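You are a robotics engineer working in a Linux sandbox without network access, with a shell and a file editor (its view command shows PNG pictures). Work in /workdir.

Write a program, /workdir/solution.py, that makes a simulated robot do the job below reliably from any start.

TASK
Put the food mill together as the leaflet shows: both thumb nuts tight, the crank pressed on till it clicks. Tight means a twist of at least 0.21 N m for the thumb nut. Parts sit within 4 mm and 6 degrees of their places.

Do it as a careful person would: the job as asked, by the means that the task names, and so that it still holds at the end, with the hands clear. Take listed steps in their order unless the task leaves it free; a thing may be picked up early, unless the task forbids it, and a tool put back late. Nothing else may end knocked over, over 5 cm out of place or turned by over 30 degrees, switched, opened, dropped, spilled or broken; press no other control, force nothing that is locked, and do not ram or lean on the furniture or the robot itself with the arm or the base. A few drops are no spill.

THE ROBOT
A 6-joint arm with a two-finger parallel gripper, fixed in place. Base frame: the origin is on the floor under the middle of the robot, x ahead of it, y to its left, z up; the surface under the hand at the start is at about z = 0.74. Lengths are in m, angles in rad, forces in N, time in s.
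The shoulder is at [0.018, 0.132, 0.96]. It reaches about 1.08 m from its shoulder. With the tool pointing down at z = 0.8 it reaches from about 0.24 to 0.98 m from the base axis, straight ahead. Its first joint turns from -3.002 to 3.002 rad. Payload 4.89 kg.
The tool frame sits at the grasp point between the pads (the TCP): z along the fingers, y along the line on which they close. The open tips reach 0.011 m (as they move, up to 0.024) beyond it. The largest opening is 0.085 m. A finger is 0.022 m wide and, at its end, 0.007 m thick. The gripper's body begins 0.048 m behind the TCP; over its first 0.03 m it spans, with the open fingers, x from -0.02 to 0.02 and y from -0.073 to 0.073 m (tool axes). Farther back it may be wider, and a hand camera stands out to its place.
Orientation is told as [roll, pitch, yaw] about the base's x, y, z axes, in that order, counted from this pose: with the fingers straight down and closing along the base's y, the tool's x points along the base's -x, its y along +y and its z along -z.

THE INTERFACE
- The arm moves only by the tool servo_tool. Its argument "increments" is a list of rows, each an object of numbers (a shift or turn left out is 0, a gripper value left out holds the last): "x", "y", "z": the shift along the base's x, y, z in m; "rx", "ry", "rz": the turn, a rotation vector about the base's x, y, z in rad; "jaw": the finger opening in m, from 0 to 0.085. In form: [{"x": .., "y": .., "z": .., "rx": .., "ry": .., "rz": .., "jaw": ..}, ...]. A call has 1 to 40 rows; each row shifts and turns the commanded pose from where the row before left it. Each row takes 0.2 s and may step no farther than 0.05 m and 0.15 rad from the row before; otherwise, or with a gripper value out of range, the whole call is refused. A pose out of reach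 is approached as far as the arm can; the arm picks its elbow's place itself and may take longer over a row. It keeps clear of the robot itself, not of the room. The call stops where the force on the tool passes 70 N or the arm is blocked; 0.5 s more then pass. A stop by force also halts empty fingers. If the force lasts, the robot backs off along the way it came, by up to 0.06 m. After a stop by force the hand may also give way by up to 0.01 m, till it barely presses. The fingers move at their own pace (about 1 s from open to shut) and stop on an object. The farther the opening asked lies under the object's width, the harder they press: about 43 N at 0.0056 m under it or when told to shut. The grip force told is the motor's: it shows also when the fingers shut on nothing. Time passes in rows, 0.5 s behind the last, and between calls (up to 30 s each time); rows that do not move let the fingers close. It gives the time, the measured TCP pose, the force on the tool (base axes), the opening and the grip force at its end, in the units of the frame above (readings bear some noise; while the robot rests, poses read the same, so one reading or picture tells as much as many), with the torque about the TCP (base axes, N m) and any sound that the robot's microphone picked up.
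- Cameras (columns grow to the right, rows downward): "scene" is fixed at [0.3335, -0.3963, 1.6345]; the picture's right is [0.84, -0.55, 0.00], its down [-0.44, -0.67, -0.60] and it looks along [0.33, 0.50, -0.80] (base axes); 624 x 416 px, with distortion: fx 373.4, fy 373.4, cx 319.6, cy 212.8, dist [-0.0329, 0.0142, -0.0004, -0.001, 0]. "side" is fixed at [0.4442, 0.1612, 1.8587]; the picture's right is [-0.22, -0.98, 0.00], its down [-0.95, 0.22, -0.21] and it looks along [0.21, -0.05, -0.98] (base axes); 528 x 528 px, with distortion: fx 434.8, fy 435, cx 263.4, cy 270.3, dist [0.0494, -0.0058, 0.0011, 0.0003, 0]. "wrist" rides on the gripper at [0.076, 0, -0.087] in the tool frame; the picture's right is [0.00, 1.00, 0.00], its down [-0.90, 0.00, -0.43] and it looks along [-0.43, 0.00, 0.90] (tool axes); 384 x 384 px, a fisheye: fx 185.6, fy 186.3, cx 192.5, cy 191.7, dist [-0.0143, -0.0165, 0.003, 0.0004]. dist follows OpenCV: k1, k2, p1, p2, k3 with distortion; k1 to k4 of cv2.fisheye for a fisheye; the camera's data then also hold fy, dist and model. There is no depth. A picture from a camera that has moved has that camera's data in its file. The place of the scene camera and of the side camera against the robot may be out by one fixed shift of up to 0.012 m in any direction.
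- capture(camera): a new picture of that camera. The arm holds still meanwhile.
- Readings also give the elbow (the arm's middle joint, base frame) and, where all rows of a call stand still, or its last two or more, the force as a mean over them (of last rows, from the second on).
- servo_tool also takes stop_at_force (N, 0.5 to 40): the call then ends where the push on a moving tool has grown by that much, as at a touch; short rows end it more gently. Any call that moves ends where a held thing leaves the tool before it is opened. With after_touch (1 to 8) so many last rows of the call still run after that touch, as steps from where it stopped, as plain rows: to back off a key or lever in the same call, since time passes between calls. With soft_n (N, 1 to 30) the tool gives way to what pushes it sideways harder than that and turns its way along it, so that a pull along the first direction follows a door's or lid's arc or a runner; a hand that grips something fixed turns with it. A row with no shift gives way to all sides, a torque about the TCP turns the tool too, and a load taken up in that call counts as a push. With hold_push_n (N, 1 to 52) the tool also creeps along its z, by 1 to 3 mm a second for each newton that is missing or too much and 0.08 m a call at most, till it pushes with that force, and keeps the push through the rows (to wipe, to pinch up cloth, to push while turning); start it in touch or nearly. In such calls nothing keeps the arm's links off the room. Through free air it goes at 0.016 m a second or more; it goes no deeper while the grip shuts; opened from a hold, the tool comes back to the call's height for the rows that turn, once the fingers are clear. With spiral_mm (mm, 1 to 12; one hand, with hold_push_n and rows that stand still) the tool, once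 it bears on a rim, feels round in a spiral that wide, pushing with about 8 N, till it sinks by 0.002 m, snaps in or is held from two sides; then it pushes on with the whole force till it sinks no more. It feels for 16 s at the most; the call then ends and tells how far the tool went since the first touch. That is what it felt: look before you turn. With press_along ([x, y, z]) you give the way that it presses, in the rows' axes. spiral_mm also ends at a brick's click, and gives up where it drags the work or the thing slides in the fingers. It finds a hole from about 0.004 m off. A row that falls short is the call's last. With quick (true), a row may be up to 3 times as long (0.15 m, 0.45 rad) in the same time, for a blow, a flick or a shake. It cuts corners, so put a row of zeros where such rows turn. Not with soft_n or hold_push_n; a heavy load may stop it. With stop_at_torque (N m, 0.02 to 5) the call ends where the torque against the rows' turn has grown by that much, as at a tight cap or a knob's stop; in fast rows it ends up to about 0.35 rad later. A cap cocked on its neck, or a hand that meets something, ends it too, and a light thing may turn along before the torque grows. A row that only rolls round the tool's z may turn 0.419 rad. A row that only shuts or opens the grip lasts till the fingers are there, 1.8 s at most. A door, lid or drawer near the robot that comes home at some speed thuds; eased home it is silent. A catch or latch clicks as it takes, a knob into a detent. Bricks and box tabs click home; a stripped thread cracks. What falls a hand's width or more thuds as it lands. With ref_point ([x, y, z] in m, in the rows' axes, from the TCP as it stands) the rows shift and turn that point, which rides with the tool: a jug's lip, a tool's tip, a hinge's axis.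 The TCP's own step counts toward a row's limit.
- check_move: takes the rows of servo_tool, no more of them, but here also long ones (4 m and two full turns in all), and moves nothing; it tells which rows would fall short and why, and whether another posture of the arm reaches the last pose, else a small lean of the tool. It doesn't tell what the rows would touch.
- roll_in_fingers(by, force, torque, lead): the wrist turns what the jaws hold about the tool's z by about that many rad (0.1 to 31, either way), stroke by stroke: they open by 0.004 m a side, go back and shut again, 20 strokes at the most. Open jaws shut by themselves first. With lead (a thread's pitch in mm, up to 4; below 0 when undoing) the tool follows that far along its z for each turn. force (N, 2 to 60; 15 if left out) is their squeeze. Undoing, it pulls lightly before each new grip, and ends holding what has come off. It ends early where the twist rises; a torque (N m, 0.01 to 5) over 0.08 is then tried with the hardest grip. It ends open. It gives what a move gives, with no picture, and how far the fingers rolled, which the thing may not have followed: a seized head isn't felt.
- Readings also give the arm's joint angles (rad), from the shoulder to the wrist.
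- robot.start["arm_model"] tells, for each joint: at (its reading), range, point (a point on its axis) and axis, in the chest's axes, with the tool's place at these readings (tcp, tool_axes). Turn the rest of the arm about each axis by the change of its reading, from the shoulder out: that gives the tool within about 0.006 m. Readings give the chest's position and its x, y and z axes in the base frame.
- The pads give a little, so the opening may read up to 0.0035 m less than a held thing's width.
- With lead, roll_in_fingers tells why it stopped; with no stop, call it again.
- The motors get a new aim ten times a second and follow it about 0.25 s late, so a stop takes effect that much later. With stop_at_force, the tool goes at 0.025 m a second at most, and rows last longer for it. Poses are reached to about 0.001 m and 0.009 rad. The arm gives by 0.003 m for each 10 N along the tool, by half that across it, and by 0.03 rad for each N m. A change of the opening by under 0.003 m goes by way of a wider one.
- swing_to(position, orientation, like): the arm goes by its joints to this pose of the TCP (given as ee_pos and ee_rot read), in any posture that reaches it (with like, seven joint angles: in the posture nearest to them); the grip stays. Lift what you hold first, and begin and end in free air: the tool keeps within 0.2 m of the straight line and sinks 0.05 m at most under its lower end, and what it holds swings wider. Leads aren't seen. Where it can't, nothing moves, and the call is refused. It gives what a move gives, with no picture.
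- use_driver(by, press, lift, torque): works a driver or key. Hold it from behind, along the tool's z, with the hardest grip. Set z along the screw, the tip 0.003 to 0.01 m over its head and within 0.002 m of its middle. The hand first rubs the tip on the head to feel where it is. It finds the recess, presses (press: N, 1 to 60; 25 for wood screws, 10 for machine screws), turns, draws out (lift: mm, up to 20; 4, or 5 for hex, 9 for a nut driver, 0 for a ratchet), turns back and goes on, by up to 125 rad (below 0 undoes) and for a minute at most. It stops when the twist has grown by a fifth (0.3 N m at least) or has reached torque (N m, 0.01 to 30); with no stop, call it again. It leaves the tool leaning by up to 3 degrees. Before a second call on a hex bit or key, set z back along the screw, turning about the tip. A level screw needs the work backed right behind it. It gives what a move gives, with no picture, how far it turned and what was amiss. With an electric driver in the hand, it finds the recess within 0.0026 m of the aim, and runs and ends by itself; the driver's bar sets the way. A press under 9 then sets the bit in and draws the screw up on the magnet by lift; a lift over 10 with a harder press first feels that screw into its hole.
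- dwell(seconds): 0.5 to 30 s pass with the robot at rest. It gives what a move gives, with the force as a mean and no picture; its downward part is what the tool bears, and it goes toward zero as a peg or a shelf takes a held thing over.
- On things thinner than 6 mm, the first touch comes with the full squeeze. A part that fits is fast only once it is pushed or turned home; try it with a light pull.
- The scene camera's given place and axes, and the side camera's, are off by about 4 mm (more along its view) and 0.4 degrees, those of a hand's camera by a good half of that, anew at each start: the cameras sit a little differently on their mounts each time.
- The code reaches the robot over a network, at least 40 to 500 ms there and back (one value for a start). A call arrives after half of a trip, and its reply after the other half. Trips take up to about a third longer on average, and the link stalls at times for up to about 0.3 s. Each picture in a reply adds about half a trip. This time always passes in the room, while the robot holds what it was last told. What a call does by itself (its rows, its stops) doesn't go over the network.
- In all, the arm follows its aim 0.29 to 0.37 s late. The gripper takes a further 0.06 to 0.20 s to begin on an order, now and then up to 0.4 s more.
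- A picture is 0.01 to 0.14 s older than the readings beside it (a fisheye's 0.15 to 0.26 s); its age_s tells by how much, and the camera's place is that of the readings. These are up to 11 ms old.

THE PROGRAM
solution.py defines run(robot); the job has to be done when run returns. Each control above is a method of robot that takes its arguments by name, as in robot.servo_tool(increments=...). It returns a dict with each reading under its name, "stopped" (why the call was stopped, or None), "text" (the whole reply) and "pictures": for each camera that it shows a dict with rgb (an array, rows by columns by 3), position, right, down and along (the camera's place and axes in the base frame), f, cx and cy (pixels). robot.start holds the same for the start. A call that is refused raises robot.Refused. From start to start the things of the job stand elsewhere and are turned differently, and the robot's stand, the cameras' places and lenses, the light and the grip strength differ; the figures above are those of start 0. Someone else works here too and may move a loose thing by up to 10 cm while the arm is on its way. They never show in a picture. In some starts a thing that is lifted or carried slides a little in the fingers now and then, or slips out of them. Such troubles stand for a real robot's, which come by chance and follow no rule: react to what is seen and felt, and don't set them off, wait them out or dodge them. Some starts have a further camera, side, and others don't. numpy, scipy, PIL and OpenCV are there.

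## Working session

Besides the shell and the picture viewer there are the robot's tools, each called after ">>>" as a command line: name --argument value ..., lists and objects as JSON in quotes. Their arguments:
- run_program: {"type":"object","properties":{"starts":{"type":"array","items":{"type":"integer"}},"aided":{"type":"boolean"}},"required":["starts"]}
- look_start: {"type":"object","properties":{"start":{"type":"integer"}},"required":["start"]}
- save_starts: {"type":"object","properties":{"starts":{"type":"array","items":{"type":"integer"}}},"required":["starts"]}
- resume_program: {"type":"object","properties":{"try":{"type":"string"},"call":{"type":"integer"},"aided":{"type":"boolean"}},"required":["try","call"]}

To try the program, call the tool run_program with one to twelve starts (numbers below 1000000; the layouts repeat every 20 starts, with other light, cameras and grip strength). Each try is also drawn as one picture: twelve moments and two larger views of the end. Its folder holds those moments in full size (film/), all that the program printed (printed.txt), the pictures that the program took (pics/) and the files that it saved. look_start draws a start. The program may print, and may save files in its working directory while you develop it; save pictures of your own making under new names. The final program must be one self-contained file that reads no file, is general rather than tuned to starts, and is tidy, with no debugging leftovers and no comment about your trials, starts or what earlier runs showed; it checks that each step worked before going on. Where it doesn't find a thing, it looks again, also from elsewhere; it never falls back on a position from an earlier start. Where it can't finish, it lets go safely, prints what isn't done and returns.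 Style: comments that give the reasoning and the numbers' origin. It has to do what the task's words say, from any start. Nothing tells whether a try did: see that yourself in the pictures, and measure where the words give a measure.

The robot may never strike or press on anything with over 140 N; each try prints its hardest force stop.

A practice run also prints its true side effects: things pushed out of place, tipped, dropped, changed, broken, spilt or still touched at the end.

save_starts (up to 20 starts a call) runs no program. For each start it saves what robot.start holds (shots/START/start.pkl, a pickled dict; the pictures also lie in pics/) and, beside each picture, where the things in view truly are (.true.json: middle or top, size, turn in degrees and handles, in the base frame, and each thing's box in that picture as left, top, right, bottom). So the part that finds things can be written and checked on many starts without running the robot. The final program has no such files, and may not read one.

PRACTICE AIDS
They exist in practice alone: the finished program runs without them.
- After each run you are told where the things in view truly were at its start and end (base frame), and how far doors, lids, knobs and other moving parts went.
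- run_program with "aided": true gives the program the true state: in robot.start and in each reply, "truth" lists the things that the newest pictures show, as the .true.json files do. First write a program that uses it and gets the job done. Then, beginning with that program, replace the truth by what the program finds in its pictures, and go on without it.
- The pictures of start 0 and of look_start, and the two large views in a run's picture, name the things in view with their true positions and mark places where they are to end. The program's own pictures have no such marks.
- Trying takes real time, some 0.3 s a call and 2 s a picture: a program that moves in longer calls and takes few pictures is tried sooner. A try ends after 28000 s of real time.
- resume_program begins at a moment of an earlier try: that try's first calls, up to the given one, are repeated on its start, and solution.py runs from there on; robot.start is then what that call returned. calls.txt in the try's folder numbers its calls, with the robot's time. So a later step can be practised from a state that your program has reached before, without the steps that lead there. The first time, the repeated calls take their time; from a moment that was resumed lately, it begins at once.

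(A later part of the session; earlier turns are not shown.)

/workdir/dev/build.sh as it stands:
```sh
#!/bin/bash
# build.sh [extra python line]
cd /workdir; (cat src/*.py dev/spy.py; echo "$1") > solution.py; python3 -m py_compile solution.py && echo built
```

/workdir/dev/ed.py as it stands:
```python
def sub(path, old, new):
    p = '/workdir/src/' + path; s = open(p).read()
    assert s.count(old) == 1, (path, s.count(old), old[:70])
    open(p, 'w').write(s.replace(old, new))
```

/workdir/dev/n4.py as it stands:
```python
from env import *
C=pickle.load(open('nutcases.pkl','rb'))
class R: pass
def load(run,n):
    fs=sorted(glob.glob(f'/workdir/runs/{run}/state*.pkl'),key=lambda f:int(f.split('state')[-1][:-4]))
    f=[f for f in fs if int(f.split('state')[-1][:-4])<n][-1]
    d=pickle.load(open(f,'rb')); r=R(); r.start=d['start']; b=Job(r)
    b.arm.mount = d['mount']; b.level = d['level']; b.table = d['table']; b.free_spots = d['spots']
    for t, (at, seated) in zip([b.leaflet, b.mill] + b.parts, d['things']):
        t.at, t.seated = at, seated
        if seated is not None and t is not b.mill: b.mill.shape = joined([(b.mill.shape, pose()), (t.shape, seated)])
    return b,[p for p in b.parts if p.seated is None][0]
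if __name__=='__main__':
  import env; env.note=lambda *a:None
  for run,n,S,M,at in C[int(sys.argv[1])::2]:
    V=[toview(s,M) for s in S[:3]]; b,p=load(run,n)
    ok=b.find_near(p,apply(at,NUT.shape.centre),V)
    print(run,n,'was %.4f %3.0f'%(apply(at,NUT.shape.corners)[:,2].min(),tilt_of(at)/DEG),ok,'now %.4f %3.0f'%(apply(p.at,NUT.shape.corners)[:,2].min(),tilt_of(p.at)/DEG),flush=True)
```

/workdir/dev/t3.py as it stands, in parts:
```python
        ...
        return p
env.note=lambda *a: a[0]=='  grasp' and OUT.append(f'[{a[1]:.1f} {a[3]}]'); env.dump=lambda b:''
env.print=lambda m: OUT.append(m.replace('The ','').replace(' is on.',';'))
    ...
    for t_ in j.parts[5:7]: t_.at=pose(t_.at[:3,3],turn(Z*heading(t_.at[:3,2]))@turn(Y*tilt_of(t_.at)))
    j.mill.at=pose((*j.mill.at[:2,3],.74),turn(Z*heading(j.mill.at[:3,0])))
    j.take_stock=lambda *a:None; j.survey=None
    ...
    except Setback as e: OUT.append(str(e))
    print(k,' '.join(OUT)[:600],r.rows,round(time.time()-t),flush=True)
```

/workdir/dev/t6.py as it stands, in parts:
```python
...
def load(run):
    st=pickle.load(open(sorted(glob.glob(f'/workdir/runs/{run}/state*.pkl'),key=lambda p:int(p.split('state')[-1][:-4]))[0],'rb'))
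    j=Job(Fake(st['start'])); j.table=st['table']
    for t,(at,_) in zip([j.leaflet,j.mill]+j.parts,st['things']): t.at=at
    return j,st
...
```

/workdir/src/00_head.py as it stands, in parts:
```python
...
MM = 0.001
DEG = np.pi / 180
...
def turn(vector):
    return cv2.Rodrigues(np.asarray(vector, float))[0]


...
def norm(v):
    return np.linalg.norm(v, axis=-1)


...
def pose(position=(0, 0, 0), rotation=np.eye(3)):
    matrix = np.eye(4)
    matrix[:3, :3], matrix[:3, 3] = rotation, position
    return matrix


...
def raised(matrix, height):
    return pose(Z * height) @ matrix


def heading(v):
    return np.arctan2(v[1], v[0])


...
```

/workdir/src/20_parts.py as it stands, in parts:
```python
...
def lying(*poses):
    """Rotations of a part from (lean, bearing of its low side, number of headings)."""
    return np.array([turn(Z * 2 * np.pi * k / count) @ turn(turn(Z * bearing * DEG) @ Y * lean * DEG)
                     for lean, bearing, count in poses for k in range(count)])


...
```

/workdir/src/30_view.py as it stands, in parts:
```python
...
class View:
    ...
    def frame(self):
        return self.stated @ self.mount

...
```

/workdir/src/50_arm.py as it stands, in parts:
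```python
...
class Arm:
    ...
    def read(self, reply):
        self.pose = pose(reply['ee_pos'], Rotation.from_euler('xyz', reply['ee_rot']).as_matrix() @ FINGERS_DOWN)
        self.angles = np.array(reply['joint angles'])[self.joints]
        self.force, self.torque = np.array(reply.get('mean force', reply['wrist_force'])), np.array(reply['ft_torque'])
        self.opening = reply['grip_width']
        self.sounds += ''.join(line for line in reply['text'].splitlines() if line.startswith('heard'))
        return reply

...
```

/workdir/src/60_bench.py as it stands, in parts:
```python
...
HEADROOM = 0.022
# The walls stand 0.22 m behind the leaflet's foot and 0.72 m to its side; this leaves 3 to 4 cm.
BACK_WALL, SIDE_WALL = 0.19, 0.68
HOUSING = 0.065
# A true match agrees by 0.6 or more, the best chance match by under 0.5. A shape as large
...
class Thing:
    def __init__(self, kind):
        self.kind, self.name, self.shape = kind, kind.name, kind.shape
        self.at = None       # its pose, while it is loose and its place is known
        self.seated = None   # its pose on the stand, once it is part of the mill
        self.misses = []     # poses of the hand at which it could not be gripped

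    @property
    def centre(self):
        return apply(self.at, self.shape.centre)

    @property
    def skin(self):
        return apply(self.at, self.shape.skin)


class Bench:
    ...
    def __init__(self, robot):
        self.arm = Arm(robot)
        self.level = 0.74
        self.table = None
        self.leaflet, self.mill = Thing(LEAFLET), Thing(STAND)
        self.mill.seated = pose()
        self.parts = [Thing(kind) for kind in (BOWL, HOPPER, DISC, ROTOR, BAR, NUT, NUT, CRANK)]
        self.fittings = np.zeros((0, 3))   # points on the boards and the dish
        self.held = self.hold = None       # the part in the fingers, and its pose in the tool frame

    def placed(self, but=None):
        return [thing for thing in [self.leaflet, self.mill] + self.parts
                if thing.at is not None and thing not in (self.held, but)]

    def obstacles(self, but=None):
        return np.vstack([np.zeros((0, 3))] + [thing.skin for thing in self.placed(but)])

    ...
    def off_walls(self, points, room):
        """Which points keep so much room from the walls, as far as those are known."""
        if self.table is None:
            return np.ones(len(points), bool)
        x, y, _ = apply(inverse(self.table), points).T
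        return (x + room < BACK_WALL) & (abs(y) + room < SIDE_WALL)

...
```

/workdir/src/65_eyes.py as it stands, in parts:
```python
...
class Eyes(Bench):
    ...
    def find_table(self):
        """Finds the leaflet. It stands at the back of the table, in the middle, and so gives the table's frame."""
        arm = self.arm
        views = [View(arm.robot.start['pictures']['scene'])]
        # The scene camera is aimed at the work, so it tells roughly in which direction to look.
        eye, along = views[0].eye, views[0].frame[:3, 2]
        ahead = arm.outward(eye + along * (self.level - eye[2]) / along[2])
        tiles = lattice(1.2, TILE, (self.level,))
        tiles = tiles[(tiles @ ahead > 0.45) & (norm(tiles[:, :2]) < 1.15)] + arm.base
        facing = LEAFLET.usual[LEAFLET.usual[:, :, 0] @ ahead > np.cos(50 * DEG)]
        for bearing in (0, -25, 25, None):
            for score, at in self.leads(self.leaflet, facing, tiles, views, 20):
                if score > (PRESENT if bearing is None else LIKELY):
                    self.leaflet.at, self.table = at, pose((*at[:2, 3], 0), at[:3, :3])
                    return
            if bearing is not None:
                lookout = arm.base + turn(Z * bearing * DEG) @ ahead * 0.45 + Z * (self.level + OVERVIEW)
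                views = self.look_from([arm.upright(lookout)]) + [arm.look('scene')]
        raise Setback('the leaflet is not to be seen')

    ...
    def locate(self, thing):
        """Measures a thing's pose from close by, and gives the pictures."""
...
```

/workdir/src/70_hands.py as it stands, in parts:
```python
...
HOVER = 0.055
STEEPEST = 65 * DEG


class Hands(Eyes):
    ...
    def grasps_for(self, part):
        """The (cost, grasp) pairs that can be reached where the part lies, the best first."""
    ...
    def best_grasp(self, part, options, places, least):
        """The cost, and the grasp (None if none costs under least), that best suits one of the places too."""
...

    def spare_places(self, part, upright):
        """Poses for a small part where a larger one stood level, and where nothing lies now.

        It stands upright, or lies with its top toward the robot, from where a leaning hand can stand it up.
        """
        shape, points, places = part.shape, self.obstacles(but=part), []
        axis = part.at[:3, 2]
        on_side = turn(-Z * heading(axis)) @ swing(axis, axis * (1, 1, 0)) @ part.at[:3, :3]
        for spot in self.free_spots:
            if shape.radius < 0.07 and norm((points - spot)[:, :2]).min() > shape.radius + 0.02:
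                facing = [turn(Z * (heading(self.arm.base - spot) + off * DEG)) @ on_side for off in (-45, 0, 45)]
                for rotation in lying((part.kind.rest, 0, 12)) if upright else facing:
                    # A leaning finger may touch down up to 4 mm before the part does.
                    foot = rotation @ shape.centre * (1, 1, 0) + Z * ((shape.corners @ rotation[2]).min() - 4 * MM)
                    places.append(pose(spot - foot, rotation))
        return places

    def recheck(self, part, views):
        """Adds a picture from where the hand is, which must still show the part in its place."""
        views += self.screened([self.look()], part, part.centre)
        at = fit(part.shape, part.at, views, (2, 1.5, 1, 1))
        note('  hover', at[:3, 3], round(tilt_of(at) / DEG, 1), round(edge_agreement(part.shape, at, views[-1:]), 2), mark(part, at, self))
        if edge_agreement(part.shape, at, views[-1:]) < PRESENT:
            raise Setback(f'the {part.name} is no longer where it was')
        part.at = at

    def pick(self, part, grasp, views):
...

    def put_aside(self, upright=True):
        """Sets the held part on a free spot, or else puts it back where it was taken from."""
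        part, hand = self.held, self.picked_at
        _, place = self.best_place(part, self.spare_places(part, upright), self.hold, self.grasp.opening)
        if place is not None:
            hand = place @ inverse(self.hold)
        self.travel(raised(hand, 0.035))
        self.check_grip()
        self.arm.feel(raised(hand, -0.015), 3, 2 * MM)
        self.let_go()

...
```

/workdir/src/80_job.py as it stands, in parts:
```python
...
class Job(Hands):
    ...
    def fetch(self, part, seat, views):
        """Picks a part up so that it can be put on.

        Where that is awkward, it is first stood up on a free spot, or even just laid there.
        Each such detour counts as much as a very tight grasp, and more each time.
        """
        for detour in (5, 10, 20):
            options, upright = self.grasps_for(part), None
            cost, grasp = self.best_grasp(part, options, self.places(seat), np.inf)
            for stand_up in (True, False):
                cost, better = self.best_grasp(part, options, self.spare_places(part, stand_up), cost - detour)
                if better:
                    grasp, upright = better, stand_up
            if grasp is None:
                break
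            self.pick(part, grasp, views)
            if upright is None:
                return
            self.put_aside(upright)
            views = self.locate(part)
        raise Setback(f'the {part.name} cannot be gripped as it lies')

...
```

View /workdir/v/a.png

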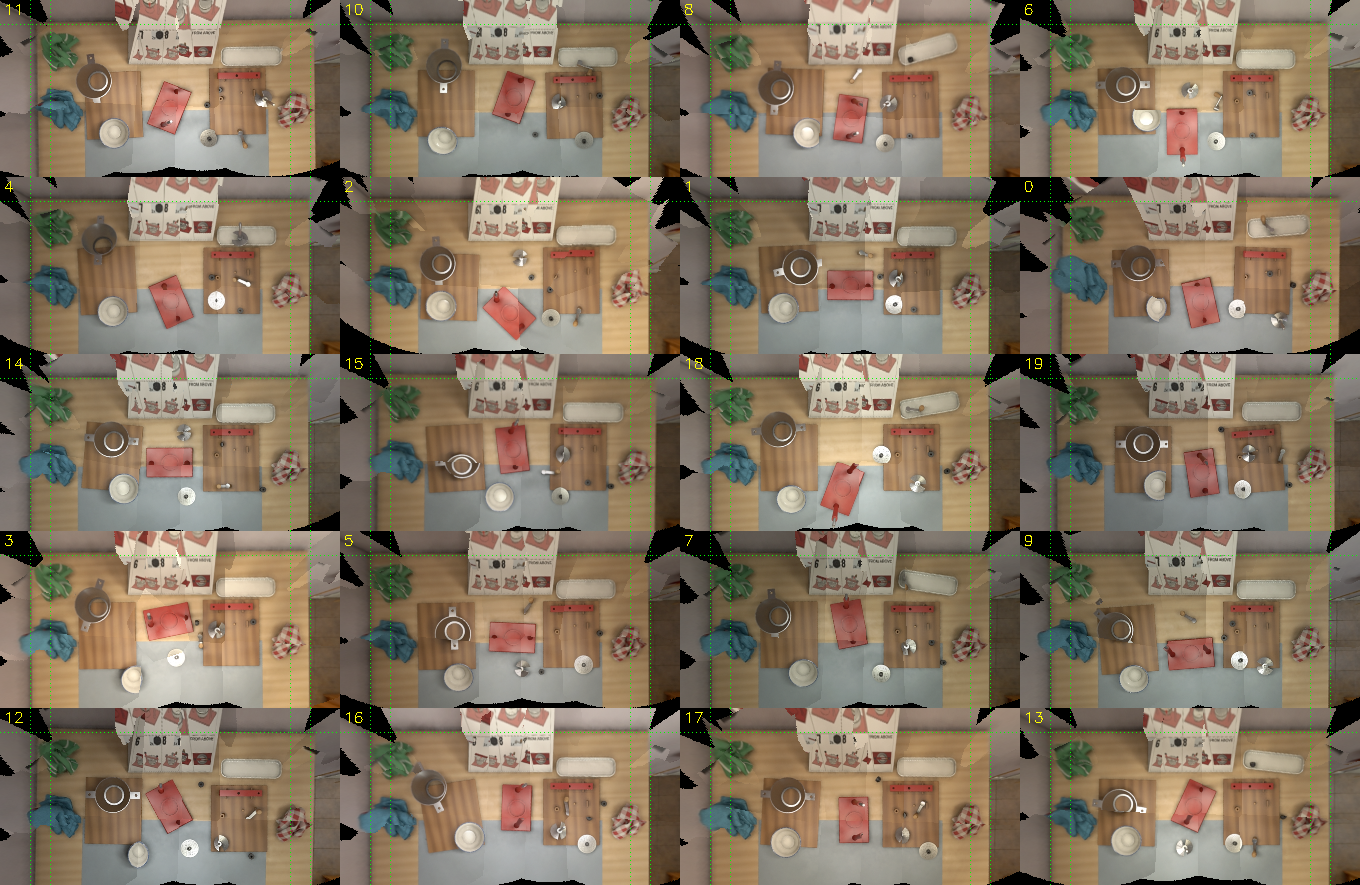

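```bash
cd /workdir/dev && export OMP_NUM_THREADS=1 OPENBLAS_NUM_THREADS=1 && python3 - <<'E'
from ed import sub
sub('60_bench.py','''# The walls stand 0.22 m behind the leaflet's foot and 0.72 m to its side; this leaves 3 to 4 cm.
BACK_WALL, SIDE_WALL = 0.19, 0.68
''','''# The table stands in a corner, with walls at least 0.21 m behind the leaflet's foot and 0.67 m to its left.
BACK_WALL, LEFT_WALL, RIGHT_END = 0.19, 0.65, -0.72
''')
sub('60_bench.py','(abs(y) + room < SIDE_WALL)','(y + room < LEFT_WALL) & (y - room > RIGHT_END)')
sub('60_bench.py','''        if self.table is None:
            return np.ones''','''        if self.leaflet.at is None:
            return np.ones''')
sub('60_bench.py','''        self.table = None
''','')
sub('60_bench.py','''    def placed(self, but=None):''','''    @property
    def table(self):
        """The table's frame, on the floor under the leaflet, which stands at its back and about in its middle."""
        return raised(self.leaflet.at, -self.leaflet.at[2, 3])

    def placed(self, but=None):''')
sub('65_eyes.py','''        """Finds the leaflet. It stands at the back of the table, in the middle, and so gives the table's frame."""
''','''        """Finds the leaflet, which gives the table's frame."""
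''')
sub('65_eyes.py','self.leaflet.at, self.table = at, pose((*at[:2, 3], 0), at[:3, :3])','self.leaflet.at = at')
sub('65_eyes.py','''        if self.table is None:
''','''        if self.leaflet.at is None:
''')
E
sed -i "s/ b.table = d\['table'\];//" spy.py n4.py; sed -i "s/; j.table=st\['table'\]//" t6.py
(python3 t3.py 'range(0,20,2)' > /tmp/a0 & python3 t3.py 'range(1,20,2)' > /tmp/a1; wait); cat /tmp/a0 /tmp/a1 | sed 's/thumb nut bears 1.00 N m. //g' | cut -c1-230
```

```text
0 [2.5 12] [-2.5 None] [-7.5 None] bowl; [2.9 17] [-2.1 None] [-7.1 None] hopper; [4.8 2] [-0.2 None] [-5.2 None] sieve disc; [2.0 12] [-3.0 None] [-8.0 None] rotor; [3.0 1] [-2.0 None] [-7.0 None] bridge bar; [5.0 16] [-0.0 None]
2 [2.7 12] [-2.3 None] [-7.3 None] bowl; [2.9 17] [-2.1 None] [-7.1 None] hopper; [4.9 9] [-0.1 None] [-5.1 None] sieve disc; [1.8 1] [-3.2 None] [-8.2 None] rotor; [3.3 3] [-1.7 None] [-6.7 None] bridge bar; [4.3 1] [-0.7 None] [
4 [2.6 13] [-2.4 None] [-7.4 None] bowl; [2.7 12] [-2.3 None] [-7.3 None] hopper; [4.8 0] [-0.2 None] [-5.2 None] sieve disc; [4.6 18] [-0.4 None] [-5.4 None] rotor; [3.2 2] [-1.8 None] [-6.8 None] bridge bar; [4.1 1] [-0.9 None] 
6 [2.4 11] [-2.6 None] [-7.6 None] bowl; [2.8 18] [-2.2 None] [-7.2 None] hopper; [4.9 7] [-0.1 None] [-5.1 None] sieve disc; [1.8 0] [-3.2 None] [-8.2 None] rotor; [3.0 2] [-2.0 None] [-7.0 None] bridge bar; [4.0 1] [-1.0 None] [
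8 [2.5 13] [-2.5 None] [-7.5 None] bowl; [2.8 17] [-2.2 None] [-7.2 None] hopper; [4.9 8] [-0.1 None] [-5.1 None] sieve disc; [2.0 12] [-3.0 None] [-8.0 None] rotor; [3.0 1] [-2.0 None] [-7.0 None] bridge bar; [6.5 15] [1.5 None] 
10 [2.5 17] [-2.5 None] [-7.5 None] bowl; [2.7 18] [-2.3 None] [-7.3 None] hopper; [4.9 11] [-0.1 None] [-5.1 None] sieve disc; [1.8 0] [-3.2 None] [-8.2 None] rotor; [3.0 3] [-2.0 None] [-7.0 None] bridge bar; [4.1 1] [-0.9 None]
12 [2.5 12] [-2.5 None] [-7.5 None] bowl; [2.6 18] [-2.4 None] [-7.4 None] hopper; [4.8 1] [-0.2 None] [-5.2 None] sieve disc; [1.8 0] [-3.2 None] [-8.2 None] rotor; [3.1 1] [-1.9 None] [-6.9 None] bridge bar; [4.5 2] [-0.5 None] 
14 [2.8 13] [-2.2 None] [-7.2 None] bowl; [2.8 17] [-2.2 None] [-7.2 None] hopper; [4.7 0] [-0.3 None] [-5.3 None] sieve disc; [1.8 1] [-3.2 None] [-8.2 None] rotor; [3.5 2] [-1.5 None] [-6.5 None] bridge bar; [4.0 1] [-1.0 None] 
16 ROUTE(-1.000 at 0/46) [2.4 11] [-2.6 None] [-7.6 None] bowl; [2.9 18] [-2.1 None] [-7.1 None] hopper; [4.8 1] [-0.2 None] [-5.2 None] sieve disc; [1.8 1] [-3.2 None] [-8.2 None] rotor; [3.0 2] [-2.0 None] [-7.0 None] bridge bar
18 [2.5 13] [-2.5 None] [-7.5 None] bowl; [2.9 17] [-2.1 None] [-7.1 None] hopper; [4.9 11] [-0.1 None] [-5.1 None] sieve disc; [1.8 0] [-3.2 None] [-8.2 None] rotor; [3.1 4] [-1.9 None] [-6.9 None] bridge bar; [4.0 2] [-1.0 None]
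1 [2.7 10] [-2.3 None] [-7.3 None] bowl; [2.9 18] [-2.1 None] [-7.1 None] hopper; [4.8 0] [-0.2 None] [-5.2 None] sieve disc; [1.8 0] [-3.2 None] [-8.2 None] rotor; [3.5 8] [-1.5 None] [-6.5 None] bridge bar; [6.0 15] [1.0 None] [
3 [2.8 13] [-2.2 None] [-7.2 None] bowl; [2.8 18] [-2.2 None] [-7.2 None] hopper; [4.7 1] [-0.3 None] [-5.3 None] sieve disc; [1.8 0] [-3.2 None] [-8.2 None] rotor; [3.4 2] [-1.6 None] [-6.6 None] bridge bar; views[0.18 0.26 0.18]
5 [2.9 15] [-2.1 None] [-7.1 None] bowl; [2.8 18] [-2.2 None] [-7.2 None] hopper; [4.7 0] [-0.3 None] [-5.3 None] sieve disc; [1.8 0] [-3.2 None] [-8.2 None] rotor; [3.4 2] [-1.6 None] [-6.6 None] bridge bar; [4.0 0] [-1.0 None] [
7 [2.5 13] [-2.5 None] [-7.5 None] bowl; [2.8 17] [-2.2 None] [-7.2 None] hopper; [4.9 9] [-0.1 None] [-5.1 None] sieve disc; [1.8 0] [-3.2 None] [-8.2 None] rotor; [3.1 3] [-1.9 None] [-6.9 None] bridge bar; [4.0 1] [-1.0 None] [
9 [2.8 13] [-2.2 None] [-7.2 None] bowl; [2.8 17] [-2.2 None] [-7.2 None] hopper; [4.7 0] [-0.3 None] [-5.3 None] sieve disc; [1.8 0] [-3.2 None] [-8.2 None] rotor; [3.6 10] [-1.4 None] [-6.4 None] bridge bar; [4.1 1] [-0.9 None] 
11 [2.4 11] [-2.6 None] [-7.6 None] bowl; [2.7 18] [-2.3 None] [-7.3 None] hopper; [4.8 9] [-0.2 None] [-5.2 None] sieve disc; [1.8 1] [-3.2 None] [-8.2 None] rotor; [3.1 3] [-1.9 None] [-6.9 None] bridge bar; [4.6 15] [-0.4 None]
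13 [2.4 11] [-2.6 None] [-7.6 None] bowl; [2.9 17] [-2.1 None] [-7.1 None] hopper; [4.7 1] [-0.3 None] [-5.3 None] sieve disc; [1.8 1] [-3.2 None] [-8.2 None] rotor; [3.0 1] [-2.0 None] [-7.0 None] bridge bar; [7.9 4] [2.9 None] [
15 [2.4 11] [-2.6 None] [-7.6 None] bowl; [2.8 18] [-2.2 None] [-7.2 None] hopper; [4.9 9] [-0.1 None] [-5.1 None] sieve disc; [1.8 0] [-3.2 None] [-8.2 None] rotor; [3.0 2] [-2.0 None] [-7.0 None] bridge bar; [4.0 1] [-1.0 None] 
17 [2.4 13] [-2.6 None] [-7.6 None] bowl; [2.8 17] [-2.2 None] [-7.2 None] hopper; [4.9 10] [-0.1 None] [-5.1 None] sieve disc; [1.8 0] [-3.2 None] [-8.2 None] rotor; [3.0 2] [-2.0 None] [-7.0 None] bridge bar; [inf None] [inf Non
19 [2.5 11] [-2.5 None] [-7.5 None] bowl; [2.7 17] [-2.3 None] [-7.3 None] hopper; [4.7 0] [-0.3 None] [-5.3 None] sieve disc; [1.8 1] [-3.2 None] [-8.2 None] rotor; [3.0 2] [-2.0 None] [-7.0 None] bridge bar; [5.0 15] [-0.0 None]
```

```bash
cd /workdir/dev && export OMP_NUM_THREADS=1 OPENBLAS_NUM_THREADS=1 && grep -h '^17\|^3 ' /tmp/a1 | sed 's/.*bridge bar;//' | cut -c1-330; python3 - <<'E'
s=open('t3.py').read()
s=s.replace("a[0]=='  grasp' and OUT.append","a[0]=='  grasp' and a[3] is not None and OUT.append")
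s=s.replace("    j.mill.at=pose((*","    if len(sys.argv)>2:\n        for t_ in j.parts[5:7]: t_.at=pose(t_.centre,turn(Y*float(sys.argv[2])*DEG)); t_.at=raised(t_.at,.75-t_.skin[:,2].min())\n    j.mill.at=pose((*")
s=s.replace("' '.join(OUT)[:600]","' '.join(OUT).replace('thumb nut bears 1.00 N m. ','').split('bridge bar;' if len(sys.argv)>2 else '@')[-1][:300]")
open('t3.py','w').write(s)
E
(python3 t3.py '[0,2,4,8]' 179 > /tmp/a0 & python3 t3.py '[1,3,13,17]' 179 > /tmp/a1; wait); cat /tmp/a0 /tmp/a1
```

```text
 views[0.18 0.26 0.18] [inf None] [inf None] [13.1 31] [8.9 60] [-1.1 None] [-11.1 None] thumb nut bears 1.00 N m. thumb nut; [4.0 1] [-1.0 None] [-6.0 None] thumb nut bears 1.00 N m. thumb nut; [3.9 16] [-1.1 None] [-6.1 None] crank; 1310 44
 [inf None] [inf None] [9.2 1] [10.7 30] [0.7 None] [-9.3 None] thumb nut bears 1.00 N m. thumb nut; [3.9 1] [-1.1 None] [-6.1 None] thumb nut bears 1.00 N m. thumb nut; [6.7 16] [1.7 None] [-3.3 None] crank; 1315 48
0  [14.6 59] [7.9 60] thumb nut; [15.3 29] [11.0 30] thumb nut; [4.3 2] crank; 1422 45
2  [15.3 29] [8.8 45] thumb nut; [14.6 59] [8.9 45] thumb nut; [3.9 26] crank; 1415 43
4  [15.2 29] [9.6 30] thumb nut; [14.2 59] [7.7 60] thumb nut; [3.5 16] crank; 1464 37
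8  Setback: the thumb nut cannot be gripped as it lies. ROUTE(-1.000 at 0/5) Setback: the thumb nut cannot be gripped as it lies. Setback: the thumb nut cannot be gripped as it lies. ROUTE(-1.000 at 0/5) Setback: the thumb nut cannot be gripped as it lies. Setback: the thumb nut cannot be gripped as i 896 37
1  [15.5 29] [8.8 45] thumb nut; [13.0 59] [8.2 60] thumb nut; [4.9 4] crank; 1406 49
3  Setback: the thumb nut cannot be gripped as it lies. Setback: the thumb nut cannot be gripped as it lies. Setback: the thumb nut cannot be gripped as it lies. Setback: the thumb nut cannot be gripped as it lies. Setback: the thumb nut cannot be gripped as it lies. Setback: the thumb nut cannot be g 974 42
13  Setback: the thumb nut cannot be gripped as it lies. Setback: the thumb nut cannot be gripped as it lies. Setback: the thumb nut cannot be gripped as it lies. Setback: the thumb nut cannot be gripped as it lies. Setback: the thumb nut cannot be gripped as it lies. Setback: the thumb nut cannot be g 921 34
17  Setback: the thumb nut cannot be gripped as it lies. Setback: the thumb nut cannot be gripped as it lies. Setback: the thumb nut cannot be gripped as it lies. Setback: the thumb nut cannot be gripped as it lies. Setback: the thumb nut cannot be gripped as it lies. Setback: the thumb nut cannot be g 935 36
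```

```bash
cd /workdir/dev && export OMP_NUM_THREADS=1 OPENBLAS_NUM_THREADS=1 && python3 - <<'E'
from ed import sub
s=open('../src/70_hands.py').read()
a=s.index('    def spare_places'); b=s.index('    def recheck')
sub('70_hands.py',s[a:b],'''    def attitudes(self, part, spot, how):
        """Rotations for a part on a spot. On its side, its top is toward the robot, which suits a leaning hand."""
        if how == UPRIGHT:
            return lying((part.kind.rest, 0, 12))
        if how == AS_IT_LIES:
            return lying((0, 0, 12)) @ part.at[:3, :3]
        rolled = turn(Y * 90 * DEG) @ lying((0, 0, 12))
        heights = np.ptp(part.shape.corners @ rolled[:, 2].T, axis=0)
        return [turn(Z * (heading(self.arm.base - spot) + off * DEG)) @ flat
                for off in (-45, 0, 45) for flat in rolled[heights < heights.min() + 2 * MM]]

    def spare_places(self, part, how):
        """Poses for a small part where a larger one stood level, and where nothing lies now."""
        shape, points, places = part.shape, self.obstacles(but=part), []
        for spot in self.free_spots:
            if shape.radius < 0.07 and norm((points - spot)[:, :2]).min() > shape.radius + 0.02:
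                for rotation in self.attitudes(part, spot, how):
                    # A leaning finger may touch down up to 4 mm before the part does.
                    foot = rotation @ shape.centre * (1, 1, 0) + Z * ((shape.corners @ rotation[2]).min() - 4 * MM)
                    places.append(pose(spot - foot, rotation))
        return places

''')
sub('70_hands.py','''STEEPEST = 65 * DEG
''','''STEEPEST = 65 * DEG
UPRIGHT, ON_ITS_SIDE, AS_IT_LIES = range(3)
''')
sub('70_hands.py','def put_aside(self, upright=True):','def put_aside(self, how=UPRIGHT):')
sub('70_hands.py','self.spare_places(part, upright), self.hold','self.spare_places(part, how), self.hold')
s=open('../src/80_job.py').read()
a=s.index('        Where that is awkward'); b=s.index('            views = self.locate(part)\n        raise')
sub('80_job.py',s[a:b],'''        Where that is awkward, it is first stood up on a free spot, or laid on its side, or at
        least moved there. Each such detour counts as much as a very tight grasp, and more each time.
        """
        for detour in (5, 10, 20):
            options, aside = self.grasps_for(part), None
            cost, grasp = self.best_grasp(part, options, self.places(seat), np.inf)
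            for how, extra in ((UPRIGHT, detour), (ON_ITS_SIDE, detour), (AS_IT_LIES, 3 * detour)):
                less, better = self.best_grasp(part, options, self.spare_places(part, how), cost - extra)
                cost, grasp, aside = (less, better, how) if better else (less, grasp, aside)
            if grasp is None:
                break
            self.pick(part, grasp, views)
            if aside is None:
                return
            self.put_aside(aside)
''')
sub('80_job.py','''                less, better = self.best_grasp(part, options, self.spare_places(part, how), cost - extra)
                cost, grasp, aside = (less, better, how) if better else (less, grasp, aside)
''','''                cost, better = self.best_grasp(part, options, self.spare_places(part, how), cost - extra)
                if better:
                    grasp, aside = better, how
''')
E
(python3 t3.py '[0,2,4,8,10]' 179 > /tmp/a0 & python3 t3.py '[1,3,13,17]' 179 > /tmp/a1;  python3 t3.py '[3,10,17]' | sed 's/.*bar;//' >> /tmp/a1; wait); cat /tmp/a0 /tmp/a1
```

```text
0  [13.2 59] [11.1 30] thumb nut; [13.3 60] [12.3 30] thumb nut; [4.3 2] crank; 1462 37
2  [13.3 60] [11.1 30] thumb nut; [13.1 59] [10.9 30] thumb nut; [3.9 26] crank; 1436 41
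4  [13.8 61] [8.1 60] thumb nut; [13.2 59] [7.7 60] thumb nut; [3.5 16] crank; 1482 38
8  [14.5 31] [8.7 45] thumb nut; [13.0 59] [9.1 45] thumb nut; [4.6 15] crank; 1357 41
10  [15.2 59] [11.9 30] thumb nut; [15.7 60] [10.3 30] thumb nut; [10.5 35] crank; 1440 38
1  [13.4 60] [8.3 60] thumb nut; [13.0 59] [8.2 60] thumb nut; [4.9 4] crank; 1396 42
3  [13.5 60] [8.8 60] thumb nut; [13.7 60] [8.6 60] thumb nut; [3.9 16] crank; 1414 41
13  [14.0 61] [7.8 60] thumb nut; [13.2 59] [7.7 60] thumb nut; [3.4 25] crank; 1363 38
17  [13.4 60] [10.6 30] thumb nut; [13.3 60] [11.4 30] thumb nut; [6.7 16] crank; 1452 40
 views[0.18 0.26 0.18] [13.1 31] [8.9 60] thumb nut; [4.0 1] thumb nut; [3.9 16] crank; 1310 44
 [4.1 1] thumb nut; [3.9 1] thumb nut; [10.5 35] crank; 1132 42
 [9.2 1] [10.7 30] thumb nut; [3.9 1] thumb nut; [6.7 16] crank; 1315 42
```

```bash
cd /workdir && for d in runs/0{1,2,3}*_*; do [ -f $d/log.txt ] && awk -v d=$d '/^PART/{p=$2} /leav|left the|slipp|lost/{print d,p,substr($0,1,8),substr($0,length($0)-110)}' $d/log.txt; done | cut -c1-200 | head -40; cat dev/brief.sh
```

```text
runs/022_start41 thumb #229 ser  30.4 heard: thud | stopped in row 14: the held thing left the tool; the commanded pose is now the measured one
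runs/022_start50 crank #361 ser  0.03] w 0.0294 22.7 stopped in row 1: the held thing left the tool; the commanded pose is now the measured one
runs/022_start50 crank #377 ser 03, 0.01] w 0.0 16.2 stopped in row 2: the held thing left the tool; the commanded pose is now the measured one
runs/022_start50 crank #426 ser  18.3 heard: thud | stopped in row 26: the held thing left the tool; the commanded pose is now the measured one
runs/022_start57 crank #403 ser 01, 0.01] w 0.0 27.7 stopped in row 2: the held thing left the tool; the commanded pose is now the measured one
runs/029_start58 crank #365 ser  26.9 heard: thud | stopped in row 18: the held thing left the tool; the commanded pose is now the measured one
runs/029_start63 thumb #200 ser , -0.02] w 0.0 18.8 stopped in row 12: the held thing left the tool; the commanded pose is now the measured one
runs/029_start72 bridge #165 ser .04, 0.0] w 0.0 24.7 stopped in row 6: the held thing left the tool; the commanded pose is now the measured one
runs/030_start80 bridge #183 ser , 0.0] w 0.0002 34.9 stopped in row 6: the held thing left the tool; the commanded pose is now the measured one
runs/030_start80 thumb #285 ser 01, 0.01] w 0.0 36.2 stopped in row 1: the held thing left the tool; the commanded pose is now the measured one
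runs/030_start81 thumb #302 ser .0, 0.03] w 0.0 28.3 stopped in row 2: the held thing left the tool; the commanded pose is now the measured one
#!/bin/bash
# short view of runs: only what is unusual
for d in "$@"; do echo "== $d"; python3 - $d <<'PY'
import sys,re
L=open(sys.argv[1]+'/log.txt').read().splitlines(); out=[]; n=0; pecks=downs=0; last=''
for l in L:
    if l.startswith('#'):
        n=l.split()[0]
        if ('heard' in l and 'snap' not in l) or 'left' in l or 'short' in l or 'blocked' in l: out.append('   '+n+' '+l[l.rindex(' w '):][:150])
        continue
    if l.startswith('PART'): tw=''; pecks=downs=0; st=l.split()[-1]; continue
    if l.startswith('  peck'): pecks+=1; continue
    if l.startswith('  down'): downs+=1; continue
    if l.startswith('PLACED'): last=l[7:]; continue
    if l.endswith('is on.') and pecks<2 and downs<2 and 'tw' not in tw and float(last.split()[-1])>.6: continue
    if l.startswith('The food mill is'): out.append('DONE'); continue
    if l.endswith('is on.'): out.append(f'{st}: '+re.sub(' +',' ',last).replace('edge ','e')+tw+(f' pecks {pecks}' if pecks>1 else '')+(f' downs {downs}' if downs>1 else '')); continue
    if l.startswith('  hold'):
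        if 'WIDE' in l: out.append(n+l)
        continue
    if l.startswith('  twist'): tw+=' tw'+'/'.join(l.split()[1:3]); continue
    if l.startswith('  shove'): tw+=' '+re.sub(' +',' ',l[2:l.index(']')+1]); continue
    if l.startswith(('fittings 3','The thumb nut bears','mount')): continue
    if l.startswith('  mill'):
        if float(l.split()[-3])<.5: out.append(n+l)
        continue
    if l.startswith('  hover'):
        if float(l.split()[-1])<.42: out.append(n+l)
        continue
    if l.startswith('  near'):
        m=re.search(r'\(([\d.]+)',l)
        if (not m or float(m.group(1))<(.4 if 'stand' in l else .6)) and not (out and out[-1].startswith(n+'  near')): out.append(n+l.split('), (')[0])
        continue
    if l.startswith(('  centre','cpu')): continue
    if l.startswith('  grasp'):
        if float(l.split()[1])>7 and 'None' not in l: out.append(n+' grasp %.1f '%float(l.split()[1])+' '.join(l.split()[2:]))
        continue
    m=re.match(r'[a-z ]+ (0\.\d+) \[',l)
    if m and float(m.group(1))>.5: continue
    out.append((n+' ' if l.startswith('Setback') else '')+l[:170])
print('\n'.join(out[:70]))
PY
done
```

```bash
cd /workdir && dev/build.sh "drops(['thumb nut'])"
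```

```text
built
```

>>> run_program --starts '[100,106,108,111,110,103]'

```text
start 100: the program ran to its end; ended at 559 s after 309 calls; force stops 0; side effects: none; picture: runs/031_start100/film.png
truly, at the start (base frame, m): mill stand middle [0.605, 0.195, 0.823], turned 13.0 degrees; pulp bowl middle [0.578, 0.412, 0.776], turned 54.0 degrees; mill hopper middle [0.778, 0.493, 0.782], turned -88.0 degrees; sieve disc middle [0.573, 0.012, 0.759], turned -16.0 degrees; mill rotor middle [0.513, -0.196, 0.788], turned -105.0 degrees; bridge bar middle [0.84, -0.113, 0.769], turned -91.0 degrees; thumb nut middle [0.698, -0.26, 0.751], turned 34.0 degrees; thumb nut middle [0.753, -0.148, 0.758], turned -143.0 degrees; mill crank middle [0.976, -0.136, 0.766], turned 42.0 degrees; checked tea towel middle [0.68, -0.378, 0.766], its own corners [[0.692, -0.31, 0.741], [0.585, -0.344, 0.741], [0.62, -0.438, 0.741], [0.705, -0.33, 0.778]], 21% lying open
truly, at the end (base frame, m): mill stand middle [0.605, 0.195, 0.823], turned 13.0 degrees; pulp bowl middle [0.604, 0.196, 0.78], turned 47.0 degrees; mill hopper middle [0.605, 0.195, 0.842], turned -167.0 degrees; sieve disc middle [0.605, 0.195, 0.823], turned 7.0 degrees; mill rotor middle [0.605, 0.195, 0.868], turned -67.0 degrees; bridge bar middle [0.606, 0.195, 0.88], turned 13.0 degrees; thumb nut middle [0.698, -0.26, 0.751], turned 34.0 degrees; thumb nut middle [0.726, 0.102, 0.748], turned 75.0 degrees; mill crank middle [0.976, -0.136, 0.766], turned 42.0 degrees; bowl board middle [0.698, 0.49, 0.745], turned -88.0 degrees; blue t-shirt middle [0.704, 0.76, 0.772], its own corners (two of the hem, then the upper outer ends) [[0.7, 0.839, 0.741], [0.708, 0.767, 0.741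], [0.606, 0.711, 0.741], [0.781, 0.815, 0.741]], the middle of its top edge [0.682, 0.676, 0.745], 20% lying open

start 106: the program ran to its end; ended at 664 s after 359 calls; force stops 0; side effects: none; picture: runs/031_start106/film.png
truly, at the start (base frame, m): mill stand middle [0.492, 0.184, 0.823], turned -180.0 degrees; pulp bowl middle [0.552, 0.364, 0.776], turned 72.0 degrees; mill hopper middle [0.72, 0.46, 0.782], turned -89.0 degrees; sieve disc middle [0.441, 0.014, 0.754], turned 161.0 degrees; mill rotor middle [0.695, 0.147, 0.789], turned -6.0 degrees; bridge bar middle [0.75, -0.16, 0.769], turned -90.0 degrees; thumb nut middle [0.47, -0.17, 0.758], turned 127.0 degrees; thumb nut middle [0.684, -0.159, 0.758], turned -152.0 degrees; mill crank middle [0.642, 0.011, 0.752], turned -30.0 degrees; mill parts board middle [0.625, -0.16, 0.754], turned -90.0 degrees
truly, at the end (base frame, m): mill stand middle [0.492, 0.184, 0.823], turned -180.0 degrees; pulp bowl middle [0.492, 0.183, 0.78], turned 49.0 degrees; mill hopper middle [0.492, 0.183, 0.842], turned -180.0 degrees; sieve disc middle [0.492, 0.184, 0.823], turned 178.0 degrees; mill rotor middle [0.492, 0.184, 0.868], turned 0.0 degrees; bridge bar middle [0.491, 0.184, 0.88], turned 0.0 degrees; thumb nut middle [0.317, -0.025, 0.748], turned 25.0 degrees; thumb nut middle [0.684, -0.159, 0.758], turned -152.0 degrees; mill crank middle [0.642, 0.011, 0.752], turned -30.0 degrees; mill parts board middle [0.625, -0.16, 0.754], turned -90.0 degrees; checked tea towel middle [0.58, -0.428, 0.766], its own corners [[0.592, -0.36, 0.741], [0.484, -0.394, 0.741], [0.52, -0.488, 0.741], [0.605, -0.38, 0.778]], 21% lying open

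start 108: the program ran to its end; ended at 1221 s after 589 calls; force stops 0; side effects: none; picture: runs/031_start108/film.png
truly, at the start (base frame, m): mill stand middle [0.654, -0.008, 0.823], turned -8.0 degrees; pulp bowl middle [0.578, 0.214, 0.776], turned -43.0 degrees; mill hopper middle [0.802, 0.338, 0.782], turned -4.0 degrees; sieve disc middle [0.529, -0.178, 0.755], turned -3.0 degrees; mill rotor middle [0.735, -0.187, 0.798], turned 162.0 degrees; bridge bar middle [0.846, -0.305, 0.769], turned -89.0 degrees; thumb nut middle [0.938, -0.311, 0.755], turned 59.0 degrees; thumb nut middle [0.566, -0.305, 0.758], turned -163.0 degrees; mill crank middle [0.861, -0.029, 0.762], turned 143.0 degrees; mill parts board middle [0.721, -0.306, 0.754], turned -89.0 degrees
truly, at the end (base frame, m): mill stand middle [0.654, -0.008, 0.823], turned -8.0 degrees; pulp bowl middle [0.654, -0.007, 0.78], turned -55.0 degrees; mill hopper middle [0.654, -0.009, 0.842], turned -9.0 degrees; sieve disc middle [0.654, -0.008, 0.823], turned 20.0 degrees; mill rotor middle [0.654, -0.009, 0.869], turned 171.0 degrees; bridge bar middle [0.653, -0.009, 0.88], turned -8.0 degrees; thumb nut middle [0.743, -0.021, 0.893], turned 16.0 degrees; thumb nut middle [0.565, 0.005, 0.893], turned -168.0 degrees; mill crank middle [0.683, -0.013, 0.932], turned -9.0 degrees; bowl board middle [0.738, 0.269, 0.745], turned -92.0 degrees; blue t-shirt middle [0.704, 0.56, 0.772], its own corners (two of the hem, then the upper outer ends) [[0.7, 0.639, 0.741], [0.708, 0.567, 0.741], [0.606, 0.511, 0.741], [0.781, 0.615, 0.741]], the middle of its top edge [0.682, 0.476, 0.745], 20% lying open

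start 111: the program ran to its end; ended at 1039 s after 436 calls; force stops 0; side effects: none; picture: runs/031_start111/film.png
truly, at the start (base frame, m): mill stand middle [0.647, 0.079, 0.823], turned 158.0 degrees; pulp bowl middle [0.531, 0.358, 0.776], turned 47.0 degrees; mill hopper middle [0.785, 0.43, 0.782], turned -173.0 degrees; sieve disc middle [0.493, -0.115, 0.756], turned 30.0 degrees; mill rotor middle [0.691, -0.384, 0.799], turned -132.0 degrees; bridge bar middle [0.8, -0.26, 0.769], turned -90.0 degrees; thumb nut middle [0.663, -0.109, 0.75], turned 154.0 degrees; thumb nut middle [0.735, -0.177, 0.758], turned 123.0 degrees; mill crank middle [0.493, -0.282, 0.767], turned -161.0 degrees; mill parts board middle [0.675, -0.26, 0.754], turned -90.0 degrees
truly, at the end (base frame, m): mill stand middle [0.647, 0.079, 0.823], turned 158.0 degrees; pulp bowl middle [0.647, 0.078, 0.78], turned 12.0 degrees; mill hopper middle [0.647, 0.078, 0.842], turned 157.0 degrees; sieve disc middle [0.648, 0.079, 0.823], turned 48.0 degrees; mill rotor middle [0.648, 0.079, 0.869], turned -103.0 degrees; bridge bar middle [0.648, 0.079, 0.88], turned -22.0 degrees; thumb nut middle [0.73, 0.045, 0.893], turned -40.0 degrees; thumb nut middle [0.564, 0.113, 0.893], turned 120.0 degrees; mill crank middle [0.619, 0.091, 0.932], turned 157.0 degrees; mill parts board middle [0.675, -0.261, 0.754], turned -90.0 degrees; checked tea towel middle [0.63, -0.528, 0.766], its own corners [[0.642, -0.46, 0.741], [0.534, -0.494, 0.741], [0.57, -0.588, 0.741], [0.655, -0.48, 0.778]], 21% lying open

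start 110: the program ran to its end; ended at 1844 s after 865 calls; force stops 0; side effects: none; picture: runs/031_start110/film.png
truly, at the start (base frame, m): mill stand middle [0.658, -0.021, 0.823], turned 161.0 degrees; pulp bowl middle [0.455, 0.32, 0.775], turned -153.0 degrees; mill hopper middle [0.792, 0.31, 0.782], turned 179.0 degrees; sieve disc middle [0.445, -0.373, 0.757], turned -131.0 degrees; mill rotor middle [0.64, -0.248, 0.804], turned -179.0 degrees; bridge bar middle [0.746, -0.32, 0.769], turned -89.0 degrees; thumb nut middle [0.475, -0.13, 0.748], turned 30.0 degrees; thumb nut middle [0.673, -0.445, 0.758], turned 39.0 degrees; mill crank middle [0.799, -0.375, 0.763], turned -106.0 degrees; food mill leaflet middle [0.92, -0.005, 0.873], turned -90.0 degrees; mill parts board middle [0.621, -0.323, 0.754], turned -89.0 degrees
truly, at the end (base frame, m): mill stand middle [0.658, -0.021, 0.823], turned 161.0 degrees; pulp bowl middle [0.658, -0.022, 0.78], turned 152.0 degrees; mill hopper middle [0.657, -0.022, 0.842], turned 160.0 degrees; sieve disc middle [0.657, -0.023, 0.823], turned -81.0 degrees; mill rotor middle [0.657, -0.022, 0.868], turned -161.0 degrees; bridge bar middle [0.656, -0.022, 0.88], turned -19.0 degrees; thumb nut middle [0.573, 0.008, 0.893], turned 17.0 degrees; thumb nut middle [0.743, -0.051, 0.893], turned 163.0 degrees; mill crank middle [0.795, 0.311, 0.757], turned -19.0 degrees; bowl board middle [0.628, 0.315, 0.745], turned -90.0 degrees; blue t-shirt middle [0.604, 0.56, 0.772], its own corners (two of the hem, then the upper outer ends) [[0.6, 0.639, 0.741], [0.608, 0.567, 0.741], [0.506, 0.511, 0.741], [0.681, 0.615, 0.741]], the middle of its top edge [0.582, 0.476, 0.745], 20%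 lying open

start 103: the program ran to its end; ended at 1028 s after 438 calls; force stops 0; side effects: none; picture: runs/031_start103/film.png
truly, at the start (base frame, m): mill stand middle [0.684, 0.152, 0.823], turned 101.0 degrees; pulp bowl middle [0.414, 0.332, 0.771], turned 145.0 degrees; mill hopper middle [0.755, 0.497, 0.782], turned 161.0 degrees; sieve disc middle [0.503, 0.116, 0.749], turned -155.0 degrees; mill rotor middle [0.644, -0.084, 0.804], turned 180.0 degrees; bridge bar middle [0.749, -0.16, 0.769], turned -90.0 degrees; thumb nut middle [0.677, 0.007, 0.753], turned -175.0 degrees; thumb nut middle [0.678, -0.267, 0.758], turned 24.0 degrees; mill crank middle [0.584, -0.008, 0.762], turned -177.0 degrees; mill parts board middle [0.624, -0.159, 0.754], turned -90.0 degrees; checked tea towel middle [0.58, -0.428, 0.766], its own corners [[0.592, -0.36, 0.741], [0.484, -0.394, 0.741], [0.52, -0.488, 0.741], [0.605, -0.38, 0.778]], 21% lying open; long white dish middle [0.845, -0.23, 0.748], turned -90.0 degrees
truly, at the end (base frame, m): mill stand middle [0.684, 0.152, 0.823], turned 101.0 degrees; pulp bowl middle [0.684, 0.151, 0.78], turned 60.0 degrees; mill hopper middle [0.683, 0.152, 0.842], turned 101.0 degrees; sieve disc middle [0.684, 0.152, 0.823], turned -148.0 degrees; mill rotor middle [0.684, 0.151, 0.868], turned -160.0 degrees; bridge bar middle [0.685, 0.151, 0.88], turned -79.0 degrees; thumb nut middle [0.558, 0.225, 0.748], turned -120.0 degrees; thumb nut middle [0.701, 0.063, 0.893], turned 35.0 degrees; mill crank middle [0.584, -0.008, 0.762], turned -177.0 degrees; mill parts board middle [0.624, -0.159, 0.754], turned -90.0 degrees; checked tea towel middle [0.58, -0.428, 0.766], its own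 corners [[0.592, -0.36, 0.741], [0.484, -0.394, 0.741], [0.52, -0.488, 0.741], [0.605, -0.38, 0.778]], 21% lying open
```

```bash
cd /workdir; for k in 100 106 103; do dev/brief.sh runs/031_start$k | cut -c1-140 | head -22; done
```

```text
== runs/031_start100
crank 0.47605299475990315 [ 0.9481 -0.163   0.7446]
57: hopper [-1.1 0.3 70.1] 0.2 e0.85  pecks 3
FORCED DROP [0.7224 0.0324 0.9249]
   #209  w 0.0478 0.1 heard: thud
#210 Setback: the arm stopped on its way.
#225 Setback: the thumb nut cannot be gripped as it lies.
#233 Setback: the thumb nut cannot be gripped as it lies.
#241 Setback: the thumb nut cannot be gripped as it lies.
#249 Setback: the thumb nut cannot be gripped as it lies.
#257 Setback: the thumb nut cannot be gripped as it lies.
#265 Setback: the thumb nut cannot be gripped as it lies.
#273 Setback: the thumb nut cannot be gripped as it lies.
#281 Setback: the thumb nut cannot be gripped as it lies.
#289 Setback: the thumb nut cannot be gripped as it lies.
#297 Setback: the thumb nut cannot be gripped as it lies.
#305 Setback: the thumb nut cannot be gripped as it lies.
Given up, as 12 attempts have failed. Not done: thumb nut, thumb nut, crank.
== runs/031_start106
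#96  hover [0.4416 0.0125 0.745 ] 7.2 0.06 
#96 Setback: the sieve disc is no longer where it was.
#104  near sieve disc [(0.22, [0.3847, 0.0193, 0.7629], 26
#110 grasp 7.8 82 15
168: bridge bar [ -1.2 -0.1 134.9] 1.4 e0.82  shove [-1.1 0.8 3.6] pecks 7
FORCED DROP [ 0.4704 -0.1729  0.8473]
#245 Setback: the arm stopped on its way.
#254  near thumb nut [(0.05, [0.4488, -0.1777, 0.7732], 97
#260 grasp 8.9 145 2
   #268  w 0.0 27.3 stopped in row 10: the held thing left the tool; the commanded pose is now the measured one
#268 Setback: the arm stopped on its way.
#277  near thumb nut [(0.04, [0.477, -0.0326, 0.7337], 25
#283 Setback: the thumb nut cannot be gripped as it lies.
#291 Setback: the thumb nut cannot be gripped as it lies.
#299 Setback: the thumb nut cannot be gripped as it lies.
#307 Setback: the thumb nut cannot be gripped as it lies.
#315 Setback: the thumb nut cannot be gripped as it lies.
#323 Setback: the thumb nut cannot be gripped as it lies.
#331 Setback: the thumb nut cannot be gripped as it lies.
#339 Setback: the thumb nut cannot be gripped as it lies.
#347 Setback: the thumb nut cannot be gripped as it lies.
== runs/031_start103
thumb nut 0.3641975984159229 [0.6787 0.0155 0.7562]
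FORCED DROP [ 0.6782 -0.2677  0.8858]
   #199  w 0.0479 0.1 heard: thud
#200 Setback: the arm stopped on its way.
184: thumb nut [-89.7 0.4 145.2] 4.7 e0.70  tw0.47/30
#311 grasp 13.4 147 31
#329 grasp 10.7 143 31
FORCED DROP [0.5359 0.1496 0.8916]
   #338  w 0.0459 0.1 heard: thud
#339 Setback: the arm stopped on its way.
#354 Setback: the thumb nut cannot be gripped as it lies.
#362 Setback: the thumb nut cannot be gripped as it lies.
#370 Setback: the thumb nut cannot be gripped as it lies.
#378 Setback: the thumb nut cannot be gripped as it lies.
#386 Setback: the thumb nut cannot be gripped as it lies.
#394 Setback: the thumb nut cannot be gripped as it lies.
#402 Setback: the thumb nut cannot be gripped as it lies.
#410 Setback: the thumb nut cannot be gripped as it lies.
#418 Setback: the thumb nut cannot be gripped as it lies.
#426 Setback: the thumb nut cannot be gripped as it lies.
#434 Setback: the thumb nut cannot be gripped as it lies.
```

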